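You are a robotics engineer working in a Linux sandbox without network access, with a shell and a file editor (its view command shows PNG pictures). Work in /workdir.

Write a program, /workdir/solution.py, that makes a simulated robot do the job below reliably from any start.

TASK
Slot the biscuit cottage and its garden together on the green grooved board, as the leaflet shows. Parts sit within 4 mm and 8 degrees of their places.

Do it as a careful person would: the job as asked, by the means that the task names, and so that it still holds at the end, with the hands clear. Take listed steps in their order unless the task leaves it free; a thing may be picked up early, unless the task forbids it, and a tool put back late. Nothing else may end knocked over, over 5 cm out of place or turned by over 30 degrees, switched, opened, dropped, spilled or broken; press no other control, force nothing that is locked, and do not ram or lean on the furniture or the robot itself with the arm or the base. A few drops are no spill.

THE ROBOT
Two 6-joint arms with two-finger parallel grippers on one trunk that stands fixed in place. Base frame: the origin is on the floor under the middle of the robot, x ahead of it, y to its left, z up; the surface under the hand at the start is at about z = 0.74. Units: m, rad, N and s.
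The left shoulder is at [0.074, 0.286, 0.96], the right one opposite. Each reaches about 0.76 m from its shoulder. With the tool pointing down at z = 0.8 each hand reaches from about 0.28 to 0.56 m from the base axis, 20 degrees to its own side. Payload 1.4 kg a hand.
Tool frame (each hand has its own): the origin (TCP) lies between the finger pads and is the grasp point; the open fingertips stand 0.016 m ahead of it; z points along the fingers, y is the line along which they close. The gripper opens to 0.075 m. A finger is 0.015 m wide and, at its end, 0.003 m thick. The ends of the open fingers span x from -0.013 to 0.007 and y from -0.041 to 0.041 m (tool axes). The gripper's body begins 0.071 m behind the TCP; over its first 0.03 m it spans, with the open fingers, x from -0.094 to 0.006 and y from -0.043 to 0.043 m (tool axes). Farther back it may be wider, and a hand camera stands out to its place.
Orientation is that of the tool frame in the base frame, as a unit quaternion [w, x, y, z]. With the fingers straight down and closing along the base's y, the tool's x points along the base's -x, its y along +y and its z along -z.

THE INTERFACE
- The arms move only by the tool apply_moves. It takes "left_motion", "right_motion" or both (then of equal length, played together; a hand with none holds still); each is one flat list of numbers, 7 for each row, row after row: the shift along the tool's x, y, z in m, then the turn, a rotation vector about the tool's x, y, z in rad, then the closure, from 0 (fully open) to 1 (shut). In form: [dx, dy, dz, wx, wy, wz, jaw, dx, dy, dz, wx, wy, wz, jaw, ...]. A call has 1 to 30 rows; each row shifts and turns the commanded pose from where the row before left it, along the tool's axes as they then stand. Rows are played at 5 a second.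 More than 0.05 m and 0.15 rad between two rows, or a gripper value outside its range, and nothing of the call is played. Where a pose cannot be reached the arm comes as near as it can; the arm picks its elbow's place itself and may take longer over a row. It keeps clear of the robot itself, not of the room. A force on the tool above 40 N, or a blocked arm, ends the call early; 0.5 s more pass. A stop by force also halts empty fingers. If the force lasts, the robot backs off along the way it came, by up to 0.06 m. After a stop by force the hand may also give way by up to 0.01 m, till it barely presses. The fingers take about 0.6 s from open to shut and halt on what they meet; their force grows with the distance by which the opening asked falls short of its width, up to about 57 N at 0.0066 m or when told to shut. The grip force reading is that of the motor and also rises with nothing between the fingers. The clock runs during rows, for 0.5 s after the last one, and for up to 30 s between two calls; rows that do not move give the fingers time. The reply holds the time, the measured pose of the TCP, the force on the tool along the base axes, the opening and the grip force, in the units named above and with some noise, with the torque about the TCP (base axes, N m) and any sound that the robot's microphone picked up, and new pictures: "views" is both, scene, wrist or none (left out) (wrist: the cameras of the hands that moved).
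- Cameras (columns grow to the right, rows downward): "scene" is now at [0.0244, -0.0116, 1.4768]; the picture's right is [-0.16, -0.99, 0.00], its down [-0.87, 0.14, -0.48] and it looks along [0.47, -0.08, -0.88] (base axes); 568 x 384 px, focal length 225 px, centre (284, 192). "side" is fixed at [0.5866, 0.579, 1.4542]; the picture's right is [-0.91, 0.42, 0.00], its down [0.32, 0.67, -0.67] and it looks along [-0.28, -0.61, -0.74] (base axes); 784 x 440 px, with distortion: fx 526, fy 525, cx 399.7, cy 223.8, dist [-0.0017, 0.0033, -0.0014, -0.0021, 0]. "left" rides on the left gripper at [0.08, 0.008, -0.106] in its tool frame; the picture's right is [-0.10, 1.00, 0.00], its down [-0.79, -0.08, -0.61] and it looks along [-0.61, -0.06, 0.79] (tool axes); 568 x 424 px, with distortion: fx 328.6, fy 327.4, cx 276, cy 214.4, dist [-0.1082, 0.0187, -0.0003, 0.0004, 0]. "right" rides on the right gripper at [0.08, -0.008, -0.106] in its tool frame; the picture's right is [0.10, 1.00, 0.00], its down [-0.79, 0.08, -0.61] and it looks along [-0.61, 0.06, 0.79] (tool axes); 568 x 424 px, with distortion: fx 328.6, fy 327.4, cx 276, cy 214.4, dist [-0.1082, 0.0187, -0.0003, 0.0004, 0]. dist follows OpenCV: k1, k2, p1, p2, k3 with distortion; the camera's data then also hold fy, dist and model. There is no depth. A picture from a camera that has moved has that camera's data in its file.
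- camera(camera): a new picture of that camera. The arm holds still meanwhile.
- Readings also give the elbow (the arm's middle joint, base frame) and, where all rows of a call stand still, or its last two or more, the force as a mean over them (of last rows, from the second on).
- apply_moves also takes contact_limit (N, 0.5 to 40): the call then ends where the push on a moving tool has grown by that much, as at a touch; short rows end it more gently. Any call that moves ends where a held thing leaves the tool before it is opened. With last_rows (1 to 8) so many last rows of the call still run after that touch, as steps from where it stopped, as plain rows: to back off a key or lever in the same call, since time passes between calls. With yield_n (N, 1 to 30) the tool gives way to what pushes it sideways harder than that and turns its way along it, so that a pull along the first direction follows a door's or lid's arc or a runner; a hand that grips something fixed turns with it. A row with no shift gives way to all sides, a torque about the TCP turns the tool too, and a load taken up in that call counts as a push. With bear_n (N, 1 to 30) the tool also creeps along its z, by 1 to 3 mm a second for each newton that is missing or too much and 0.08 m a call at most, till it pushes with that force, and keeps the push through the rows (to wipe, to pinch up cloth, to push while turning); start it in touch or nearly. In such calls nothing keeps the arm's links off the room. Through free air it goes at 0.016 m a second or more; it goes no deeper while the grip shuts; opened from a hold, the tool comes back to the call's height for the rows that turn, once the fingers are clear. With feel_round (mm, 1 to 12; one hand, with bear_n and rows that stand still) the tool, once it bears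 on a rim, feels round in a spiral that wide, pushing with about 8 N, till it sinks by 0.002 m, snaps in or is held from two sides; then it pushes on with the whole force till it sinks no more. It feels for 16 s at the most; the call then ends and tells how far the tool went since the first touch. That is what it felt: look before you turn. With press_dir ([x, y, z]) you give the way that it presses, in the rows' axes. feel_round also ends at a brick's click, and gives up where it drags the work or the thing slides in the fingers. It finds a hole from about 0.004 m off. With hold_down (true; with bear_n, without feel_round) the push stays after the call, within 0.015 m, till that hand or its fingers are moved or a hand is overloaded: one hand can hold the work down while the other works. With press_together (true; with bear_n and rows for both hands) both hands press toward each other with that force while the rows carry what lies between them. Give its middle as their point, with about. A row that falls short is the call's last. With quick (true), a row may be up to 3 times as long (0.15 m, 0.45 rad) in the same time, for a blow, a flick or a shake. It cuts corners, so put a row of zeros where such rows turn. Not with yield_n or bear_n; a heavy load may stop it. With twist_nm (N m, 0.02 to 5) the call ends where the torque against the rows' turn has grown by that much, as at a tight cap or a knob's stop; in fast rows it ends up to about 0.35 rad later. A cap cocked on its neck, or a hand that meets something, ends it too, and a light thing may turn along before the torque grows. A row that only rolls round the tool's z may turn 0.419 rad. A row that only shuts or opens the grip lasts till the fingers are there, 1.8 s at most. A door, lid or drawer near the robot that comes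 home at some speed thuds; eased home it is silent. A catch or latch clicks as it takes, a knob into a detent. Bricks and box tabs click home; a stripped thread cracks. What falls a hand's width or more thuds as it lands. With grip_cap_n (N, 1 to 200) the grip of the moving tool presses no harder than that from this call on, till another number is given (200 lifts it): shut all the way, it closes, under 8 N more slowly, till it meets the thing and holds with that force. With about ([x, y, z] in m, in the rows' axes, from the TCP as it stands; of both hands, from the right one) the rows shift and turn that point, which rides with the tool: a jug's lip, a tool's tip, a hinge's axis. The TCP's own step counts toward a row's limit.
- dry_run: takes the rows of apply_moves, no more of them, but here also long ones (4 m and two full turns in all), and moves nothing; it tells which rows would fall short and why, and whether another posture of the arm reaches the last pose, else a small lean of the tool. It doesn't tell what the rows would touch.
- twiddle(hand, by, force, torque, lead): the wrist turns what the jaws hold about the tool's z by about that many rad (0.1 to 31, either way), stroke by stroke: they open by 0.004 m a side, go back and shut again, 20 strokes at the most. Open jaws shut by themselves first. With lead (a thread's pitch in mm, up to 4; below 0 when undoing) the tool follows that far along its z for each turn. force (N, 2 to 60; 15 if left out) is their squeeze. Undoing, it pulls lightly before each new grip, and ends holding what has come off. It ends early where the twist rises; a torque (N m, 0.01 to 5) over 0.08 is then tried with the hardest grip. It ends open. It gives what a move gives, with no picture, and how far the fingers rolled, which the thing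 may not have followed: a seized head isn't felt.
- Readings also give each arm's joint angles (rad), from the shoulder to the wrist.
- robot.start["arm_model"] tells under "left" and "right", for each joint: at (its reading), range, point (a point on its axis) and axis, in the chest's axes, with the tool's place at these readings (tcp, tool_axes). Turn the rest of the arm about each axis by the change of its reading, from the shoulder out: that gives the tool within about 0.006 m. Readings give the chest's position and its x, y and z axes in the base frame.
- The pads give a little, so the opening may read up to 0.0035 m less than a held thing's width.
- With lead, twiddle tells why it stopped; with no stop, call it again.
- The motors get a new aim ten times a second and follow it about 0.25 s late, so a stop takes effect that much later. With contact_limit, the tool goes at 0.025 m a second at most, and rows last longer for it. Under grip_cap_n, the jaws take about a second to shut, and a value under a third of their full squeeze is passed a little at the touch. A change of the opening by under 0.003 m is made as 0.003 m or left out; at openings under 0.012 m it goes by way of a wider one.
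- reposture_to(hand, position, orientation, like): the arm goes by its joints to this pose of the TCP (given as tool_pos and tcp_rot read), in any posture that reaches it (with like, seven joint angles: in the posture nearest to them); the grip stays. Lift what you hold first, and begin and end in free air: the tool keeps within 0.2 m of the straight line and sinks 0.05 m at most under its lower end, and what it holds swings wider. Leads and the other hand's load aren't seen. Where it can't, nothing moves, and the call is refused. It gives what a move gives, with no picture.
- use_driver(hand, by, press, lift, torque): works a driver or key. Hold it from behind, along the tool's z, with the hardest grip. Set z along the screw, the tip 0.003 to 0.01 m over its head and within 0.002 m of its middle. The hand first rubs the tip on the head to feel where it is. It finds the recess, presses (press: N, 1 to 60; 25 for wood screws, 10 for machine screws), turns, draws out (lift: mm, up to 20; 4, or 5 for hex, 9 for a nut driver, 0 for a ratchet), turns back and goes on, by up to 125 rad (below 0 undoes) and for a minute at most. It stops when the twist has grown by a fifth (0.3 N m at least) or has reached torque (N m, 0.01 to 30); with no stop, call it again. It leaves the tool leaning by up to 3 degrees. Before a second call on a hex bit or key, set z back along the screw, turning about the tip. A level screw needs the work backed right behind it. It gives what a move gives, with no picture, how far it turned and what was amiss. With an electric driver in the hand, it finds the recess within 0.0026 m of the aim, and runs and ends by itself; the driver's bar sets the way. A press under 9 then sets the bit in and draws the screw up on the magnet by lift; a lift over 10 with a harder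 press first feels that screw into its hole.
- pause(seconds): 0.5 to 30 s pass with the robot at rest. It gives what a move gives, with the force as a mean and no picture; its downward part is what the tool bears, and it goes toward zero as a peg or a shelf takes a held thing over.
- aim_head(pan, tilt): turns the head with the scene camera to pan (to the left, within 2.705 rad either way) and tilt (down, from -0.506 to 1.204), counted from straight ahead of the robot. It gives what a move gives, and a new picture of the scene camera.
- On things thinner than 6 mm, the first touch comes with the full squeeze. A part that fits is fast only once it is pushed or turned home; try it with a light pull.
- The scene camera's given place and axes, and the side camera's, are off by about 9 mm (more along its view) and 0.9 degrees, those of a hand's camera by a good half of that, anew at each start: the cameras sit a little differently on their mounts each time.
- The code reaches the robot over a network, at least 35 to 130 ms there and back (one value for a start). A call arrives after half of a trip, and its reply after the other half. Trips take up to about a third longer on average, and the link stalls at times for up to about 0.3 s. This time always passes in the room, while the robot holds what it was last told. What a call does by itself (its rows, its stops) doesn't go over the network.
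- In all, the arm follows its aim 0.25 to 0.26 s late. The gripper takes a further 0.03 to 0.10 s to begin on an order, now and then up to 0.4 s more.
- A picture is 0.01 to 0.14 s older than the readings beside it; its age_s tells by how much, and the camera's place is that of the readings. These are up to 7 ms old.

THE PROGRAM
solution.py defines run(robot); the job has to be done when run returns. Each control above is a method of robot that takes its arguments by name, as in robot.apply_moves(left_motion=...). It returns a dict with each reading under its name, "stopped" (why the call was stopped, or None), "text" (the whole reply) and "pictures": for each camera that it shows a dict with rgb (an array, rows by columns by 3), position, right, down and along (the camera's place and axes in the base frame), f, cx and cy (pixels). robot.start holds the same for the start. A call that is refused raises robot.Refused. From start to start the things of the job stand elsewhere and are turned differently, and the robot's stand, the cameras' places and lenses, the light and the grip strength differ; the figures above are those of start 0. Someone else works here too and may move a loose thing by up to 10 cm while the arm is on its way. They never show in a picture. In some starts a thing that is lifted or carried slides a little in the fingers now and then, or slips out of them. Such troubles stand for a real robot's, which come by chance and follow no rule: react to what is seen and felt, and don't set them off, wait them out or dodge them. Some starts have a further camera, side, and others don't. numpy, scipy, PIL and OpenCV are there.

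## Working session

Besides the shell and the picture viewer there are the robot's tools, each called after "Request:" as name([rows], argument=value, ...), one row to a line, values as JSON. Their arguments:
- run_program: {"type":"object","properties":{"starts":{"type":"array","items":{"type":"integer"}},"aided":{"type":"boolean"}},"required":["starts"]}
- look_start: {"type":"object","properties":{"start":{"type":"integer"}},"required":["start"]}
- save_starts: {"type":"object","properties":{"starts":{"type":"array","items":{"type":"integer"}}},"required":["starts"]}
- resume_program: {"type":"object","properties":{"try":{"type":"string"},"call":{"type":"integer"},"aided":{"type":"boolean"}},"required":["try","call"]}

Start 0 reads:
t: 0.0
left_tool_pos: [0.2699, 0.041, 0.9552]
left_tcp_rot: [0.0, 0.002, 1.0, -0.005]
left_force: [-0.4, 0.3, -0.4]
left_wrist_torque: [-0.03, 0.01, 0.0]
left_grip_width: 0.0751
left_gripper_force: 0.0
left_joint angles: [0.792, 0.344, 0.0, 1.52, 1.271, 1.564, 0.789]
left_elbow: [0.1359, 0.222, 1.209]
right_tool_pos: [0.3419, -0.1981, 0.9753]
right_tcp_rot: [0.001, 0.001, 1.0, 0.003]
right_force: [-0.4, -0.4, -0.4]
right_wrist_torque: [0.03, 0.0, -0.01]
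right_grip_width: 0.0751
right_gripper_force: 0.1
right_joint angles: [0.3, 0.262, 0.0, 1.546, 1.328, 1.564, 0.302]
right_elbow: [0.1439, -0.2741, 1.215]
chest position: [0.0, 0.0001, 0.96]
chest axes: [[1.0, 0.0, 0.0], [0.0, 1.0, 0.0], [0.0, 0.0, 1.0]]
head pan, tilt: [-0.162, 1.07]
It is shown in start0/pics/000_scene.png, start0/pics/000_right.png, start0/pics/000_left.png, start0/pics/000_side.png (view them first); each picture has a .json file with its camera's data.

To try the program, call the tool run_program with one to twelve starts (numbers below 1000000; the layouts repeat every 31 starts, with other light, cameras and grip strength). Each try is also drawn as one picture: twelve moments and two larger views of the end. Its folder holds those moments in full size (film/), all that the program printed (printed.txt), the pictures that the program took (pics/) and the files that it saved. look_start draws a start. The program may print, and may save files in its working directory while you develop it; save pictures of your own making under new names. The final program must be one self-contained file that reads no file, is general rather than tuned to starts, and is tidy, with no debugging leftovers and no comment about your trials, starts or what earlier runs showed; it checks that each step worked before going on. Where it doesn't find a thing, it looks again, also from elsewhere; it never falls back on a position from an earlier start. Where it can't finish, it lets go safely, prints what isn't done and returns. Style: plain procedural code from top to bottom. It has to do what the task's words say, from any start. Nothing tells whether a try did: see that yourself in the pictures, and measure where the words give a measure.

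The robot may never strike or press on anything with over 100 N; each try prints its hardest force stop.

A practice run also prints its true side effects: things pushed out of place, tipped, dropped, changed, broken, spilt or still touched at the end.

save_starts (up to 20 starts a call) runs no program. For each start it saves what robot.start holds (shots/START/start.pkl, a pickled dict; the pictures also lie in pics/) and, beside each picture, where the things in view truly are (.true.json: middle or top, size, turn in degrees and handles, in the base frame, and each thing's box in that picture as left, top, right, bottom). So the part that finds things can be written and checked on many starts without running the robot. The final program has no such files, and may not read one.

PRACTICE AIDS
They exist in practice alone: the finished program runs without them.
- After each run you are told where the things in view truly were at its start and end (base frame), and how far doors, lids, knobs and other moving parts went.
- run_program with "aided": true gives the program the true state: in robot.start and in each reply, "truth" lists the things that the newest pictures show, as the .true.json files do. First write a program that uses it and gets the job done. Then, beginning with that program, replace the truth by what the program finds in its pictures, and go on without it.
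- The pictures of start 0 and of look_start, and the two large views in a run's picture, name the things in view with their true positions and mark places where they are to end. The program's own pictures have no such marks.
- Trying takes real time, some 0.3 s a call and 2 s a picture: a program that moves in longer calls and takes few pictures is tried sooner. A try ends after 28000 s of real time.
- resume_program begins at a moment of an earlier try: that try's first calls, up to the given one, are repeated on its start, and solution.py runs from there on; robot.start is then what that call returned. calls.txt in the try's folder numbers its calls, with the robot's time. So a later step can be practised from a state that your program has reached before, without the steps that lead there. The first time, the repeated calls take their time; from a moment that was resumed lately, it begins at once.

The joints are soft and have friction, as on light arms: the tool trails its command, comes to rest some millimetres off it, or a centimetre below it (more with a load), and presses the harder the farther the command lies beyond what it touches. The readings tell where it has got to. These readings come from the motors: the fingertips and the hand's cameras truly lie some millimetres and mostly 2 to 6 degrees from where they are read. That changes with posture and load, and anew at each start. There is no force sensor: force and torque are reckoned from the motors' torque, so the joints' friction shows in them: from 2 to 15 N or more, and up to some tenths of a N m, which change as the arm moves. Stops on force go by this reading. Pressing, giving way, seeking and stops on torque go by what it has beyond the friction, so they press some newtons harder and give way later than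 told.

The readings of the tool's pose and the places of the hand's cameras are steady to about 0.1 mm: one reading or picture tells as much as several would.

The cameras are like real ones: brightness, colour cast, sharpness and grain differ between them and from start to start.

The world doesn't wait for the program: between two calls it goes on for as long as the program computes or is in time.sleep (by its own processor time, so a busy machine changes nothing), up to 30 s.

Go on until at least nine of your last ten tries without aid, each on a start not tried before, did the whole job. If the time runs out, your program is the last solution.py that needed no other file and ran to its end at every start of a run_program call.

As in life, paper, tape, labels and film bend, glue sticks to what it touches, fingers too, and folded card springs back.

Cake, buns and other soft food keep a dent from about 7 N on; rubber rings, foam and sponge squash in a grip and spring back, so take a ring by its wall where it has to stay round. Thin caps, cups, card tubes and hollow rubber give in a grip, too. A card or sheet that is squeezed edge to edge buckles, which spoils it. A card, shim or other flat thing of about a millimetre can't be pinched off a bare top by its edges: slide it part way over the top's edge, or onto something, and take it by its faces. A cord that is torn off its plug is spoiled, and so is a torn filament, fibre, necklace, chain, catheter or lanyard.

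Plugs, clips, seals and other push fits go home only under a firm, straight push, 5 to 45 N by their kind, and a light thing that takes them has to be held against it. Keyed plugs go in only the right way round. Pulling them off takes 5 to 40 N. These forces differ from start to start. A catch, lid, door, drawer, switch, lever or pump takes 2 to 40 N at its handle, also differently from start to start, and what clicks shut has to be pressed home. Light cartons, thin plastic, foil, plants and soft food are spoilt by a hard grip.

```bash
cd /workdir; ls -laR . | head -50; cat start0/pics/*.json; nproc; free -g; python3 -c "import cv2, scipy, numpy; print(cv2.__version__, scipy.__version__, numpy.__version__)"; pip list 2>/dev/null
```

```text
.:
total 16
drwxr-xr-x  4 agent agent 4096 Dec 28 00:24 .
drwxr-xr-x 22 root  root  4096 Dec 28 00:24 ..
drwxr-xr-x  2 agent agent 4096 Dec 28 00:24 pics
drwxr-xr-x  3 agent agent 4096 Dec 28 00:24 start0

./pics:
total 8
drwxr-xr-x 2 agent agent 4096 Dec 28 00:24 .
drwxr-xr-x 4 agent agent 4096 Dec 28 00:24 ..

./start0:
total 12
drwxr-xr-x 3 agent agent 4096 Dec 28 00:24 .
drwxr-xr-x 4 agent agent 4096 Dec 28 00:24 ..
drwxr-xr-x 2 agent agent 4096 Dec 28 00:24 pics

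./start0/pics:
total 1420
drwxr-xr-x 2 agent agent   4096 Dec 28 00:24 .
drwxr-xr-x 3 agent agent   4096 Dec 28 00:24 ..
-rw-r--r-- 1 agent agent    275 Jan  1  1970 000_left.json
-rw-r--r-- 1 agent agent 330669 Jan  1  1970 000_left.png
-rw-r--r-- 1 agent agent    276 Jan  1  1970 000_right.json
-rw-r--r-- 1 agent agent 310461 Jan  1  1970 000_right.png
-rw-r--r-- 1 agent agent    198 Jan  1  1970 000_scene.json
-rw-r--r-- 1 agent agent 304603 Jan  1  1970 000_scene.png
-rw-r--r-- 1 agent agent    275 Jan  1  1970 000_side.json
-rw-r--r-- 1 agent agent 476869 Jan  1  1970 000_side.png
{"position": [0.1903, 0.0499, 1.0611], "right": [0.1, 0.995, -0.0104], "down": [0.7873, -0.0727, 0.6123], "along": [0.6084, -0.0695, -0.7905], "f": 328.6, "cx": 276.0, "cy": 214.4, "fy": 327.4, "dist": [-0.1082, 0.0187, -0.0003, 0.0004, 0], "model": "radial", "age_s": 0.096}{"position": [0.2624, -0.2063, 1.0811], "right": [-0.0959, 0.9953, 0.0073], "down": [0.7866, 0.0713, 0.6134], "along": [0.61, 0.0647, -0.7898], "f": 328.6, "cx": 276.0, "cy": 214.4, "fy": 327.4, "dist": [-0.1082, 0.0187, -0.0003, 0.0004, 0], "model": "radial", "age_s": 0.105}{"position": [0.0244, -0.0116, 1.4768], "right": [-0.162, -0.9868, 0.0], "down": [-0.8652, 0.1421, -0.4808], "along": [0.4745, -0.0779, -0.8768], "f": 224.7, "cx": 284.0, "cy": 192.0, "age_s": 0.11}{"position": [0.5866, 0.579, 1.4542], "right": [-0.9054, 0.4246, 0.0], "down": [0.3155, 0.6727, -0.6693], "along": [-0.2841, -0.606, -0.743], "f": 526.0, "cx": 399.7, "cy": 223.8, "fy": 525.0, "dist": [-0.0017, 0.0033, -0.0014, -0.0021, 0], "model": "radial", "age_s": 0.095}2
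               total        used        free      shared  buff/cache   available
Mem:               3           0           3           0           0           3
Swap:              0           0           0
4.12.0 1.16.1 2.3.5
```

View /workdir/start0/pics/000_scene.png

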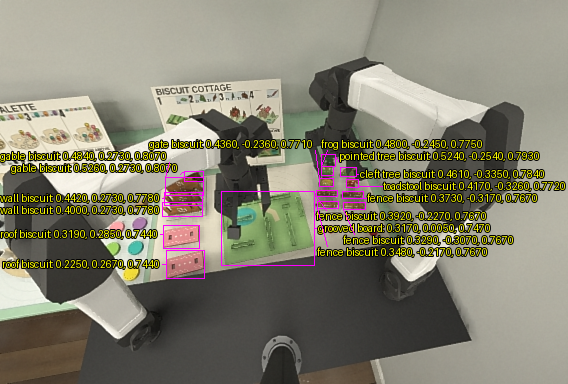

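View /workdir/start0/pics/000_right.png

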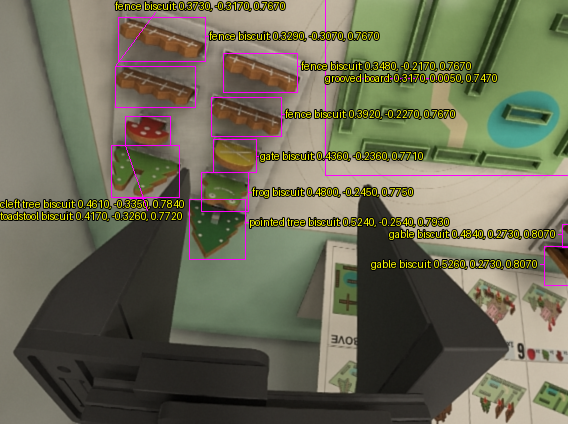

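View /workdir/start0/pics/000_left.png

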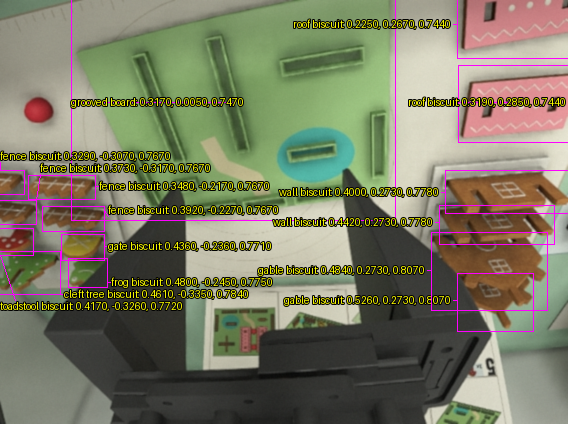

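View /workdir/start0/pics/000_side.png

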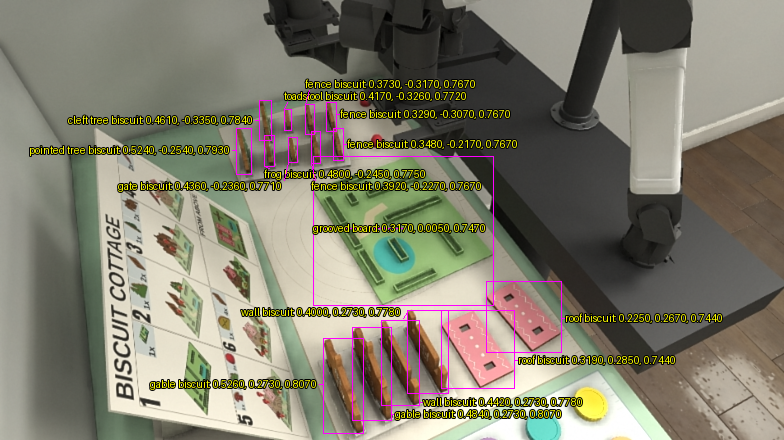

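Request:
save_starts(starts=[0,1,2,3,4,5,6,7,8,9,10,11,12,13,14,15,16,17,18,19])

```text
shots/0: start.pkl, pics/000_scene.true.json, pics/000_right.true.json, pics/000_left.true.json, pics/000_side.true.json
shots/1: start.pkl, pics/000_scene.true.json, pics/000_right.true.json, pics/000_left.true.json, pics/000_side.true.json
shots/2: start.pkl, pics/000_scene.true.json, pics/000_right.true.json, pics/000_left.true.json, pics/000_side.true.json
shots/3: start.pkl, pics/000_scene.true.json, pics/000_right.true.json, pics/000_left.true.json, pics/000_side.true.json
shots/4: start.pkl, pics/000_scene.true.json, pics/000_right.true.json, pics/000_left.true.json, pics/000_side.true.json
shots/5: start.pkl, pics/000_scene.true.json, pics/000_right.true.json, pics/000_left.true.json, pics/000_side.true.json
shots/6: start.pkl, pics/000_scene.true.json, pics/000_right.true.json, pics/000_left.true.json, pics/000_side.true.json
shots/7: start.pkl, pics/000_scene.true.json, pics/000_right.true.json, pics/000_left.true.json, pics/000_side.true.json
shots/8: start.pkl, pics/000_scene.true.json, pics/000_right.true.json, pics/000_left.true.json, pics/000_side.true.json
shots/9: start.pkl, pics/000_scene.true.json, pics/000_right.true.json, pics/000_left.true.json, pics/000_side.true.json
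shots/10: start.pkl, pics/000_scene.true.json, pics/000_right.true.json, pics/000_left.true.json, pics/000_side.true.json
shots/11: start.pkl, pics/000_scene.true.json, pics/000_right.true.json, pics/000_left.true.json, pics/000_side.true.json
shots/12: start.pkl, pics/000_scene.true.json, pics/000_right.true.json, pics/000_left.true.json, pics/000_side.true.json
shots/13: start.pkl, pics/000_scene.true.json, pics/000_right.true.json, pics/000_left.true.json, pics/000_side.true.json
shots/14: start.pkl, pics/000_scene.true.json, pics/000_right.true.json, pics/000_left.true.json, pics/000_side.true.json
shots/15: start.pkl, pics/000_scene.true.json, pics/000_right.true.json, pics/000_left.true.json, pics/000_side.true.json
shots/16: start.pkl, pics/000_scene.true.json, pics/000_right.true.json, pics/000_left.true.json, pics/000_side.true.json
shots/17: start.pkl, pics/000_scene.true.json, pics/000_right.true.json, pics/000_left.true.json, pics/000_side.true.json
shots/18: start.pkl, pics/000_scene.true.json, pics/000_right.true.json, pics/000_left.true.json, pics/000_side.true.json
shots/19: start.pkl, pics/000_scene.true.json, pics/000_right.true.json, pics/000_left.true.json, pics/000_side.true.json
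```

Request:
look_start(start=1)

```text
t: 0.0
left_tool_pos: [0.3196, 0.0922, 0.9545]
left_tcp_rot: [-0.006, -0.001, 1.0, 0.009]
left_force: [-0.4, 0.5, -0.5]
left_wrist_torque: [0.0, -0.02, 0.0]
left_grip_width: 0.075
left_gripper_force: 0.0
left_joint angles: [0.604, 0.391, 0.0, 1.459, 1.312, 1.58, 0.606]
left_elbow: [0.159, 0.232, 1.2038]
right_tool_pos: [0.2799, -0.1814, 1.013]
right_tcp_rot: [0.001, 0.0, 1.0, 0.005]
right_force: [0.4, -0.3, -0.5]
right_wrist_torque: [0.0, 0.0, -0.01]
right_grip_width: 0.075
right_gripper_force: 0.0
right_joint angles: [0.417, 0.066, 0.0, 1.625, 1.445, 1.562, 0.417]
right_elbow: [0.0941, -0.285, 1.2231]
chest position: [0.0, 0.0001, 0.96]
chest axes: [[1.0, 0.0, 0.0], [0.0, 1.0, 0.0], [0.0, 0.0, 1.0]]
head pan, tilt: [0.108, 1.059]
pictures: runs/002_start1/pics/000_scene.png, runs/002_start1/pics/000_right.png, runs/002_start1/pics/000_left.png, runs/002_start1/pics/000_side.png
```

```bash
cd /workdir; cat shots/0/pics/000_scene.true.json; echo; cat shots/0/pics/000_left.true.json; echo; python3 -c "
import pickle
d=pickle.load(open('shots/0/start.pkl','rb'))
for k,v in d.items():
    if k=='pictures':
        for c,p in v.items(): print(c,{a:(b if a!='rgb' else b.shape) for a,b in p.items()})
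    else: print(k,repr(v))
"
```

```text
{"time_s": 0.0, "things": [{"name": "grooved board", "centre": [0.317, 0.005, 0.747], "size": [0.29, 0.215, 0.014], "yaw": 93.0, "tilt": 0, "foot_top_z": [0.74, 0.754], "box": [221, 191, 314, 265]}, {"name": "wall biscuit", "centre": [0.442, 0.273, 0.778], "size": [0.108, 0.008, 0.06], "yaw": -90.0, "tilt": 0, "foot_top_z": [0.748, 0.808], "box": [164, 192, 202, 205]}, {"name": "wall biscuit", "centre": [0.4, 0.273, 0.778], "size": [0.108, 0.008, 0.06], "yaw": -90.0, "tilt": 0, "foot_top_z": [0.748, 0.808], "box": [162, 202, 202, 216]}, {"name": "gable biscuit", "centre": [0.526, 0.273, 0.807], "size": [0.112, 0.008, 0.118], "yaw": -90.0, "tilt": 0, "foot_top_z": [0.748, 0.866], "box": [184, 171, 203, 181]}, {"name": "gable biscuit", "centre": [0.484, 0.273, 0.807], "size": [0.112, 0.008, 0.118], "yaw": -90.0, "tilt": 0, "foot_top_z": [0.748, 0.866], "box": [165, 177, 203, 195]}, {"name": "cleft tree biscuit", "centre": [0.461, -0.335, 0.784], "size": [0.072, 0.008, 0.072], "yaw": -102.0, "tilt": 0, "foot_top_z": [0.748, 0.82], "box": [340, 167, 356, 176]}, {"name": "pointed tree biscuit", "centre": [0.524, -0.254, 0.793], "size": [0.072, 0.008, 0.09], "yaw": -102.0, "tilt": 0, "foot_top_z": [0.748, 0.838], "box": [321, 154, 335, 166]}, {"name": "frog biscuit", "centre": [0.48, -0.245, 0.775], "size": [0.054, 0.008, 0.054], "yaw": -102.0, "tilt": 0, "foot_top_z": [0.748, 0.802], "box": [321, 166, 333, 175]}, {"name": "toadstool biscuit", "centre": [0.417, -0.326, 0.772], "size": [0.044, 0.008, 0.048], "yaw": -102.0, "tilt": 0, "foot_top_z": [0.748, 0.796], "box": [346, 179, 358, 187]}, {"name": "fence biscuit", "centre": [0.373, -0.317, 0.767], "size": [0.068, 0.008, 0.038], "yaw": -102.0, "tilt": 0, "foot_top_z": [0.748, 0.786],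 "box": [342, 191, 363, 198]}, {"name": "fence biscuit", "centre": [0.392, -0.227, 0.767], "size": [0.068, 0.008, 0.038], "yaw": -102.0, "tilt": 0, "foot_top_z": [0.748, 0.786], "box": [316, 190, 337, 196]}, {"name": "fence biscuit", "centre": [0.329, -0.307, 0.767], "size": [0.068, 0.008, 0.038], "yaw": -102.0, "tilt": 0, "foot_top_z": [0.748, 0.786], "box": [343, 202, 365, 209]}, {"name": "fence biscuit", "centre": [0.348, -0.217, 0.767], "size": [0.068, 0.008, 0.038], "yaw": -102.0, "tilt": 0, "foot_top_z": [0.748, 0.786], "box": [317, 201, 338, 208]}, {"name": "gate biscuit", "centre": [0.436, -0.236, 0.771], "size": [0.044, 0.008, 0.046], "yaw": -102.0, "tilt": 0, "foot_top_z": [0.748, 0.794], "box": [319, 178, 333, 186]}, {"name": "roof biscuit", "centre": [0.319, 0.285, 0.744], "size": [0.112, 0.008, 0.058], "yaw": -89.0, "tilt": 90, "foot_top_z": [0.74, 0.748], "box": [163, 225, 199, 248]}, {"name": "roof biscuit", "centre": [0.225, 0.267, 0.744], "size": [0.112, 0.008, 0.058], "yaw": -84.0, "tilt": 90, "foot_top_z": [0.74, 0.748], "box": [166, 250, 204, 278]}]}
{"time_s": 0.0, "things": [{"name": "grooved board", "centre": [0.317, 0.005, 0.747], "size": [0.29, 0.215, 0.014], "yaw": 93.0, "tilt": 0, "foot_top_z": [0.74, 0.754], "box": [71, -16, 395, 220]}, {"name": "wall biscuit", "centre": [0.442, 0.273, 0.778], "size": [0.108, 0.008, 0.06], "yaw": -90.0, "tilt": 0, "foot_top_z": [0.748, 0.808], "box": [439, 205, 554, 244]}, {"name": "wall biscuit", "centre": [0.4, 0.273, 0.778], "size": [0.108, 0.008, 0.06], "yaw": -90.0, "tilt": 0, "foot_top_z": [0.748, 0.808], "box": [445, 170, 569, 213]}, {"name": "gable biscuit", "centre": [0.526, 0.273, 0.807], "size": [0.112, 0.008, 0.118], "yaw": -90.0, "tilt": 0, "foot_top_z": [0.748, 0.866], "box": [457, 273, 533, 331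]}, {"name": "gable biscuit", "centre": [0.484, 0.273, 0.807], "size": [0.112, 0.008, 0.118], "yaw": -90.0, "tilt": 0, "foot_top_z": [0.748, 0.866], "box": [431, 232, 547, 310]}, {"name": "cleft tree biscuit", "centre": [0.461, -0.335, 0.784], "size": [0.072, 0.008, 0.072], "yaw": -102.0, "tilt": 0, "foot_top_z": [0.748, 0.82], "box": [-1, 251, 60, 294]}, {"name": "pointed tree biscuit", "centre": [0.524, -0.254, 0.793], "size": [0.072, 0.008, 0.09], "yaw": -102.0, "tilt": 0, "foot_top_z": [0.748, 0.838]}, {"name": "frog biscuit", "centre": [0.48, -0.245, 0.775], "size": [0.054, 0.008, 0.054], "yaw": -102.0, "tilt": 0, "foot_top_z": [0.748, 0.802], "box": [68, 258, 107, 287]}, {"name": "toadstool biscuit", "centre": [0.417, -0.326, 0.772], "size": [0.044, 0.008, 0.048], "yaw": -102.0, "tilt": 0, "foot_top_z": [0.748, 0.796], "box": [-3, 228, 33, 255]}, {"name": "fence biscuit", "centre": [0.373, -0.317, 0.767], "size": [0.068, 0.008, 0.038], "yaw": -102.0, "tilt": 0, "foot_top_z": [0.748, 0.786], "box": [-25, 200, 36, 224]}, {"name": "fence biscuit", "centre": [0.392, -0.227, 0.767], "size": [0.068, 0.008, 0.038], "yaw": -102.0, "tilt": 0, "foot_top_z": [0.748, 0.786], "box": [42, 206, 104, 231]}, {"name": "fence biscuit", "centre": [0.329, -0.307, 0.767], "size": [0.068, 0.008, 0.038], "yaw": -102.0, "tilt": 0, "foot_top_z": [0.748, 0.786], "box": [-26, 170, 24, 194]}, {"name": "fence biscuit", "centre": [0.348, -0.217, 0.767], "size": [0.068, 0.008, 0.038], "yaw": -102.0, "tilt": 0, "foot_top_z": [0.748, 0.786], "box": [28, 175, 95, 199]}, {"name": "gate biscuit", "centre": [0.436, -0.236, 0.771], "size": [0.044, 0.008, 0.046], "yaw": -102.0, "tilt": 0, "foot_top_z": [0.748, 0.794], "box": [61, 234, 104, 260]}, {"name": "roof biscuit", "centre": [0.319, 0.285, 0.744],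 "size": [0.112, 0.008, 0.058], "yaw": -89.0, "tilt": 90, "foot_top_z": [0.74, 0.748], "box": [458, 65, 578, 142]}, {"name": "roof biscuit", "centre": [0.225, 0.267, 0.744], "size": [0.112, 0.008, 0.058], "yaw": -84.0, "tilt": 90, "foot_top_z": [0.74, 0.748], "box": [457, -12, 573, 58]}]}
stopped None
text 't: 0.0\nleft_tool_pos: [0.2699, 0.041, 0.9552]\nleft_tcp_rot: [0.0, 0.002, 1.0, -0.005]\nleft_force: [-0.4, 0.3, -0.4]\nleft_wrist_torque: [-0.03, 0.01, 0.0]\nleft_grip_width: 0.0751\nleft_gripper_force: 0.0\nleft_joint angles: [0.792, 0.344, 0.0, 1.52, 1.271, 1.564, 0.789]\nleft_elbow: [0.1359, 0.222, 1.209]\nright_tool_pos: [0.3419, -0.1981, 0.9753]\nright_tcp_rot: [0.001, 0.001, 1.0, 0.003]\nright_force: [-0.4, -0.4, -0.4]\nright_wrist_torque: [0.03, 0.0, -0.01]\nright_grip_width: 0.0751\nright_gripper_force: 0.1\nright_joint angles: [0.3, 0.262, 0.0, 1.546, 1.328, 1.564, 0.302]\nright_elbow: [0.1439, -0.2741, 1.215]\nchest position: [0.0, 0.0001, 0.96]\nchest axes: [[1.0, 0.0, 0.0], [0.0, 1.0, 0.0], [0.0, 0.0, 1.0]]\nhead pan, tilt: [-0.162, 1.07]'
t 0.0
left_tool_pos [0.2699, 0.041, 0.9552]
left_tcp_rot [0.0, 0.002, 1.0, -0.005]
left_force [-0.4, 0.3, -0.4]
left_wrist_torque [-0.03, 0.01, 0.0]
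left_grip_width 0.0751
left_gripper_force 0.0
left_joint angles [0.792, 0.344, 0.0, 1.52, 1.271, 1.564, 0.789]
left_elbow [0.1359, 0.222, 1.209]
right_tool_pos [0.3419, -0.1981, 0.9753]
right_tcp_rot [0.001, 0.001, 1.0, 0.003]
right_force [-0.4, -0.4, -0.4]
right_wrist_torque [0.03, 0.0, -0.01]
right_grip_width 0.0751
right_gripper_force 0.1
right_joint angles [0.3, 0.262, 0.0, 1.546, 1.328, 1.564, 0.302]
right_elbow [0.1439, -0.2741, 1.215]
chest position [0.0, 0.0001, 0.96]
chest axes [[1.0, 0.0, 0.0], [0.0, 1.0, 0.0], [0.0, 0.0, 1.0]]
head pan, tilt [-0.162, 1.07]
scene {'position': array([ 0.0244, -0.0116,  1.4768]), 'right': array([-0.162 , -0.9868,  0.    ]), 'down': array([-0.8652,  0.1421, -0.4808]), 'along': array([ 0.4745, -0.0779, -0.8768]), 'f': 224.7, 'cx': 284.0, 'cy': 192.0, 'age_s': 0.11, 'rgb': (384, 568, 3)}
right {'position': array([ 0.2624, -0.2063,  1.0811]), 'right': array([-0.0959,  0.9953,  0.0073]), 'down': array([0.7866, 0.0713, 0.6134]), 'along': array([ 0.61  ,  0.0647, -0.7898]), 'f': 328.6, 'cx': 276.0, 'cy': 214.4, 'fy': 327.4, 'dist': array([-0.1082,  0.0187, -0.0003,  0.0004,  0.    ]), 'model': 'radial', 'age_s': 0.105, 'rgb': (424, 568, 3)}
left {'position': array([0.1903, 0.0499, 1.0611]), 'right': array([ 0.1   ,  0.995 , -0.0104]), 'down': array([ 0.7873, -0.0727,  0.6123]), 'along': array([ 0.6084, -0.0695, -0.7905]), 'f': 328.6, 'cx': 276.0, 'cy': 214.4, 'fy': 327.4, 'dist': array([-0.1082,  0.0187, -0.0003,  0.0004,  0.    ]), 'model': 'radial', 'age_s': 0.096, 'rgb': (424, 568, 3)}
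side {'position': array([0.5866, 0.579 , 1.4542]), 'right': array([-0.9054,  0.4246,  0.    ]), 'down': array([ 0.3155,  0.6727, -0.6693]), 'along': array([-0.2841, -0.606 , -0.743 ]), 'f': 526.0, 'cx': 399.7, 'cy': 223.8, 'fy': 525.0, 'dist': array([-0.0017,  0.0033, -0.0014, -0.0021,  0.    ]), 'model': 'radial', 'age_s': 0.095, 'rgb': (440, 784, 3)}
arm_model {'left': {'at': [0.7929, 0.34366, 0.0, 1.51948, 1.2706, 1.56382, 0.78941], 'range': [[-2.58309, 3.01942], [-1.53589, 2.05949], [0.0, 0.0], [0.03491, 3.05433], [-1.53589, 1.53589], [0.03491, 3.10669], [-2.05949, 2.05949]], 'point': [[0.06, 0.3, -0.0409], [0.074, 0.2857, 0.0], [0.074, 0.2857, 0.0], [0.1365, 0.2224, 0.2486], [0.3133, 0.0429, 0.2354], [0.3414, 0.0144, 0.1617], [0.3137, 0.0422, 0.1261]], 'axis': [[0.0, 0.0, -1.0], [0.7123, 0.7018, 0.0], [0.0, 0.0, 0.0], [0.7123, 0.7018, 0.0], [0.7123, 0.7018, 0.0], [0.7018, -0.7123, 0.0078], [-0.0006, 0.0104, 0.9999]], 'slides': [False, False, False, False, False, False, False], 'tcp': [0.2698, 0.0409, -0.0049], 'tool_axes': [[-1.0, 0.0034, -0.0006], [0.0034, 0.9999, -0.0104], [0.0006, -0.0104, -0.9999]]}, 'right': {'at': [0.29967, 0.2611, 0.0, 1.54689, 1.32889, 1.56451, 0.30194], 'range': [[-2.58309, 3.01942], [-1.53589, 2.05949], [0.0, 0.0], [0.03491, 3.05433], [-1.53589, 1.53589], [0.03491, 3.10669], [-2.05949, 2.05949]], 'point': [[0.06, -0.3, -0.0409], [0.0791, -0.2941, 0.0], [0.0791, -0.2941, 0.0], [0.1442, -0.274, 0.255], [0.3852, -0.1995, 0.2558], [0.4233, -0.1878, 0.182], [0.3857, -0.1992, 0.1465]], 'axis': [[0.0, 0.0, 1.0], [-0.2951, 0.9555, 0.0], [0.0, 0.0, 0.0], [-0.2951, 0.9555, 0.0], [-0.2951, 0.9555, 0.0], [-0.9554, -0.2951, -0.0046], [0.0026, 0.0073, -1.0]], 'slides': [False, False, False, False, False, False, False], 'tcp': [0.342, -0.1981, 0.0154], 'tool_axes':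 [[-1.0, 0.0023, -0.0026], [0.0023, 1.0, 0.0073], [0.0026, 0.0073, -1.0]]}}
```

Request:
save_starts(starts=[20,21,22,23,24,25,26,27,28,29,30])

```text
shots/20: start.pkl, pics/000_scene.true.json, pics/000_right.true.json, pics/000_left.true.json, pics/000_side.true.json
shots/21: start.pkl, pics/000_scene.true.json, pics/000_right.true.json, pics/000_left.true.json, pics/000_side.true.json
shots/22: start.pkl, pics/000_scene.true.json, pics/000_right.true.json, pics/000_left.true.json, pics/000_side.true.json
shots/23: start.pkl, pics/000_scene.true.json, pics/000_right.true.json, pics/000_left.true.json, pics/000_side.true.json
shots/24: start.pkl, pics/000_scene.true.json, pics/000_right.true.json, pics/000_left.true.json, pics/000_side.true.json
shots/25: start.pkl, pics/000_scene.true.json, pics/000_right.true.json, pics/000_left.true.json, pics/000_side.true.json
shots/26: start.pkl, pics/000_scene.true.json, pics/000_right.true.json, pics/000_left.true.json, pics/000_side.true.json
shots/27: start.pkl, pics/000_scene.true.json, pics/000_right.true.json, pics/000_left.true.json, pics/000_side.true.json
shots/28: start.pkl, pics/000_scene.true.json, pics/000_right.true.json, pics/000_left.true.json, pics/000_side.true.json
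shots/29: start.pkl, pics/000_scene.true.json, pics/000_right.true.json, pics/000_left.true.json, pics/000_side.true.json
shots/30: start.pkl, pics/000_scene.true.json, pics/000_right.true.json, pics/000_left.true.json, pics/000_side.true.json
```

View /workdir/runs/002_start1/pics/000_scene.png

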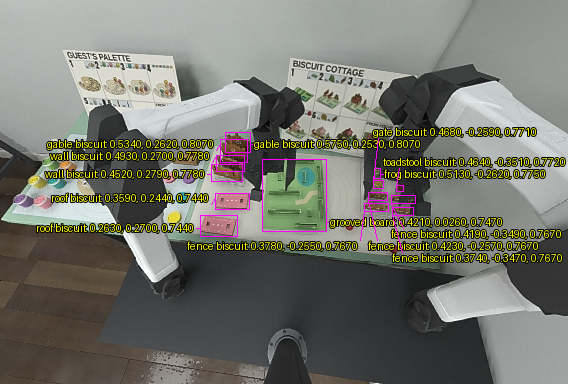

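View /workdir/runs/002_start1/pics/000_side.png

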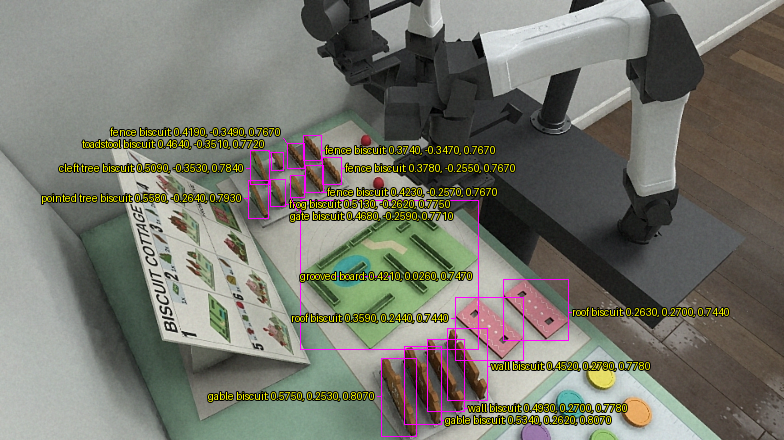

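```bash
cd /workdir; cat > lib0.py <<'E'
import json,glob,pickle,numpy as np
def truth(s):
    T={}
    for f in sorted(glob.glob(f'/workdir/shots/{s}/pics/*.true.json')):
        for t in json.load(open(f))['things']:
            T[(t['name'],tuple(t['centre']))]=t
    return list(T.values())
def start(s): return pickle.load(open(f'/workdir/shots/{s}/start.pkl','rb'))
E
python3 -c "
from lib0 import *
import collections
for s in range(31):
    T=truth(s); d=start(s)
    g=lambda n:[t for t in T if t['name'].startswith(n)]
    b=g('groov')[0]
    print(s,len(T),'B',b['centre'],b['yaw'],b['size'],'| W',[(t['centre'][:2],t['yaw']) for t in g('wall')][:1],'R',[(t['centre'][:2],t['yaw']) for t in g('roof')],'frog',[(t['centre'][:2],t['yaw']) for t in g('frog')], len(d['pictures']))
print(collections.Counter((t['name'],tuple(t['size'])) for s in range(31) for t in truth(s)))
"
```

```text
0 16 B [0.317, 0.005, 0.747] 93.0 [0.29, 0.215, 0.014] | W [([0.442, 0.273], -90.0)] R [([0.319, 0.285], -89.0), ([0.225, 0.267], -84.0)] frog [([0.48, -0.245], -102.0)] 4
1 16 B [0.421, 0.026, 0.747] 5.0 [0.29, 0.215, 0.014] | W [([0.493, 0.27], -102.0)] R [([0.359, 0.244], -85.0), ([0.263, 0.27], -91.0)] frog [([0.513, -0.262], -93.0)] 4
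2 16 B [0.424, -0.014, 0.747] -94.0 [0.29, 0.215, 0.014] | W [([0.487, 0.223], -89.0)] R [([0.366, 0.224], -100.0), ([0.252, 0.252], -93.0)] frog [([0.513, -0.23], -89.0)] 4
3 16 B [0.361, -0.009, 0.747] -13.0 [0.29, 0.215, 0.014] | W [([0.448, 0.263], -90.0)] R [([0.324, 0.278], -83.0), ([0.216, 0.29], -85.0)] frog [([0.46, -0.244], -90.0)] 4
4 16 B [0.517, -0.008, 0.747] -91.0 [0.29, 0.215, 0.014] | W [([0.599, 0.257], -94.0)] R [([0.469, 0.242], -83.0), ([0.377, 0.213], -92.0)] frog [([0.548, -0.248], -80.0)] 4
5 16 B [0.374, -0.005, 0.747] -86.0 [0.29, 0.215, 0.014] | W [([0.429, 0.265], -82.0)] R [([0.309, 0.233], -99.0), ([0.223, 0.228], -87.0)] frog [([0.488, -0.254], -94.0)] 4
6 16 B [0.387, -0.078, 0.747] 95.0 [0.29, 0.215, 0.014] | W [([0.543, 0.194], -92.0)] R [([0.412, 0.216], -83.0), ([0.319, 0.239], -89.0)] frog [([0.564, -0.323], -97.0)] 4
7 16 B [0.467, -0.034, 0.747] -86.0 [0.29, 0.215, 0.014] | W [([0.538, 0.221], -84.0)] R [([0.414, 0.269], -81.0), ([0.322, 0.199], -81.0)] frog [([0.571, -0.266], -82.0)] 4
8 16 B [0.49, -0.138, 0.747] -90.0 [0.29, 0.215, 0.014] | W [([0.582, 0.132], -92.0)] R [([0.463, 0.124], -92.0), ([0.379, 0.171], -85.0)] frog [([0.613, -0.357], -92.0)] 4
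9 16 B [0.454, 0.017, 0.747] 7.0 [0.29, 0.215, 0.014] | W [([0.543, 0.256], -100.0)] R [([0.421, 0.218], -95.0), ([0.318, 0.258], -77.0)] frog [([0.55, -0.25], -77.0)] 4
10 16 B [0.494, -0.01, 0.747] -84.0 [0.29, 0.215, 0.014] | W [([0.554, 0.233], -88.0)] R [([0.42, 0.29], -113.0), ([0.322, 0.192], -90.0)] frog [([0.473, -0.252], -95.0)] 4
11 16 B [0.507, -0.049, 0.747] -96.0 [0.29, 0.215, 0.014] | W [([0.547, 0.207], -84.0)] R [([0.419, 0.197], -75.0), ([0.312, 0.12], -78.0)] frog [([0.538, -0.292], -90.0)] 4
12 16 B [0.383, -0.037, 0.747] -169.0 [0.29, 0.215, 0.014] | W [([0.478, 0.223], -89.0)] R [([0.359, 0.231], -82.0), ([0.256, 0.208], -82.0)] frog [([0.484, -0.265], -85.0)] 4
13 16 B [0.46, -0.053, 0.747] -98.0 [0.29, 0.215, 0.014] | W [([0.545, 0.203], -92.0)] R [([0.42, 0.224], -74.0), ([0.33, 0.198], -91.0)] frog [([0.562, -0.313], -80.0)] 4
14 16 B [0.456, -0.052, 0.747] -98.0 [0.29, 0.215, 0.014] | W [([0.519, 0.203], -89.0)] R [([0.406, 0.202], -96.0), ([0.307, 0.192], -83.0)] frog [([0.539, -0.283], -92.0)] 4
15 16 B [0.37, -0.053, 0.747] -88.0 [0.29, 0.215, 0.014] | W [([0.444, 0.222], -80.0)] R [([0.316, 0.237], -100.0), ([0.227, 0.234], -87.0)] frog [([0.452, -0.27], -86.0)] 4
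16 16 B [0.472, 0.006, 0.747] -89.0 [0.29, 0.215, 0.014] | W [([0.545, 0.26], -84.0)] R [([0.416, 0.259], -89.0), ([0.318, 0.256], -87.0)] frog [([0.554, -0.222], -89.0)] 4
17 16 B [0.481, 0.004, 0.747] -92.0 [0.29, 0.215, 0.014] | W [([0.603, 0.276], -92.0)] R [([0.474, 0.274], -89.0), ([0.363, 0.286], -74.0)] frog [([0.608, -0.255], -99.0)] 4
18 16 B [0.521, 0.039, 0.747] 4.0 [0.29, 0.215, 0.014] | W [([0.589, 0.27], -92.0)] R [([0.46, 0.281], -81.0), ([0.371, 0.241], -97.0)] frog [([0.627, -0.261], -94.0)] 4
19 16 B [0.423, -0.048, 0.747] 171.0 [0.29, 0.215, 0.014] | W [([0.486, 0.206], -99.0)] R [([0.365, 0.255], -88.0), ([0.265, 0.23], -88.0)] frog [([0.455, -0.272], -83.0)] 4
20 16 B [0.454, -0.048, 0.747] -91.0 [0.29, 0.215, 0.014] | W [([0.488, 0.218], -105.0)] R [([0.367, 0.192], -90.0), ([0.266, 0.086], -88.0)] frog [([0.517, -0.297], -97.0)] 4
21 16 B [0.379, -0.068, 0.747] -95.0 [0.29, 0.215, 0.014] | W [([0.439, 0.207], -89.0)] R [([0.308, 0.2], -87.0), ([0.213, 0.204], -86.0)] frog [([0.389, -0.295], -93.0)] 4
22 16 B [0.406, -0.025, 0.747] -88.0 [0.29, 0.215, 0.014] | W [([0.429, 0.283], -93.0)] R [([0.316, 0.272], -87.0), ([0.226, 0.192], -77.0)] frog [([0.46, -0.244], -90.0)] 4
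23 16 B [0.461, -0.059, 0.747] 100.0 [0.29, 0.215, 0.014] | W [([0.478, 0.19], -88.0)] R [([0.354, 0.195], -91.0), ([0.257, 0.23], -85.0)] frog [([0.535, -0.324], -93.0)] 4
24 16 B [0.39, -0.017, 0.747] -4.0 [0.29, 0.215, 0.014] | W [([0.498, 0.221], -92.0)] R [([0.359, 0.255], -89.0), ([0.263, 0.251], -81.0)] frog [([0.487, -0.218], -88.0)] 4
25 16 B [0.437, -0.092, 0.747] 178.0 [0.29, 0.215, 0.014] | W [([0.544, 0.163], -98.0)] R [([0.407, 0.155], -85.0), ([0.319, 0.158], -87.0)] frog [([0.571, -0.279], -86.0)] 4
26 16 B [0.408, 0.004, 0.747] -163.0 [0.29, 0.215, 0.014] | W [([0.492, 0.274], -79.0)] R [([0.365, 0.245], -93.0), ([0.286, 0.233], -91.0)] frog [([0.518, -0.255], -90.0)] 4
27 16 B [0.407, -0.077, 0.747] 3.0 [0.29, 0.215, 0.014] | W [([0.494, 0.154], -89.0)] R [([0.375, 0.148], -92.0), ([0.257, 0.111], -94.0)] frog [([0.518, -0.323], -79.0)] 4
28 16 B [0.339, -0.108, 0.747] -94.0 [0.29, 0.215, 0.014] | W [([0.425, 0.177], -86.0)] R [([0.312, 0.141], -92.0), ([0.213, 0.148], -88.0)] frog [([0.459, -0.336], -87.0)] 4
29 16 B [0.489, -0.004, 0.747] -89.0 [0.29, 0.215, 0.014] | W [([0.523, 0.281], -92.0)] R [([0.412, 0.262], -87.0), ([0.321, 0.136], -79.0)] frog [([0.568, -0.226], -89.0)] 4
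30 16 B [0.479, -0.064, 0.747] -91.0 [0.29, 0.215, 0.014] | W [([0.578, 0.219], -98.0)] R [([0.455, 0.196], -86.0), ([0.369, 0.167], -85.0)] frog [([0.586, -0.288], -93.0)] 4
Counter({('fence biscuit', (0.068, 0.008, 0.038)): 124, ('wall biscuit', (0.108, 0.008, 0.06)): 62, ('gable biscuit', (0.112, 0.008, 0.118)): 62, ('roof biscuit', (0.112, 0.008, 0.058)): 62, ('grooved board', (0.29, 0.215, 0.014)): 31, ('cleft tree biscuit', (0.072, 0.008, 0.072)): 31, ('pointed tree biscuit', (0.072, 0.008, 0.09)): 31, ('frog biscuit', (0.054, 0.008, 0.054)): 31, ('toadstool biscuit', (0.044, 0.008, 0.048)): 31, ('gate biscuit', (0.044, 0.008, 0.046)): 31})
```

```bash
cd /workdir; mkdir -p v; python3 -c "
from lib0 import *
import cv2
ims=[start(s)['pictures']['side']['rgb'] for s in range(6)]
for i in ims: print(i.shape)
ims=[cv2.resize(i,(784,440)) for i in ims]
m=np.vstack([np.hstack(ims[i:i+2]) for i in range(0,6,2)])
cv2.imwrite('v/a.png',m[...,::-1])
"
```

```text
(440, 784, 3)
(440, 784, 3)
(440, 784, 3)
(440, 784, 3)
(440, 784, 3)
(440, 784, 3)
```

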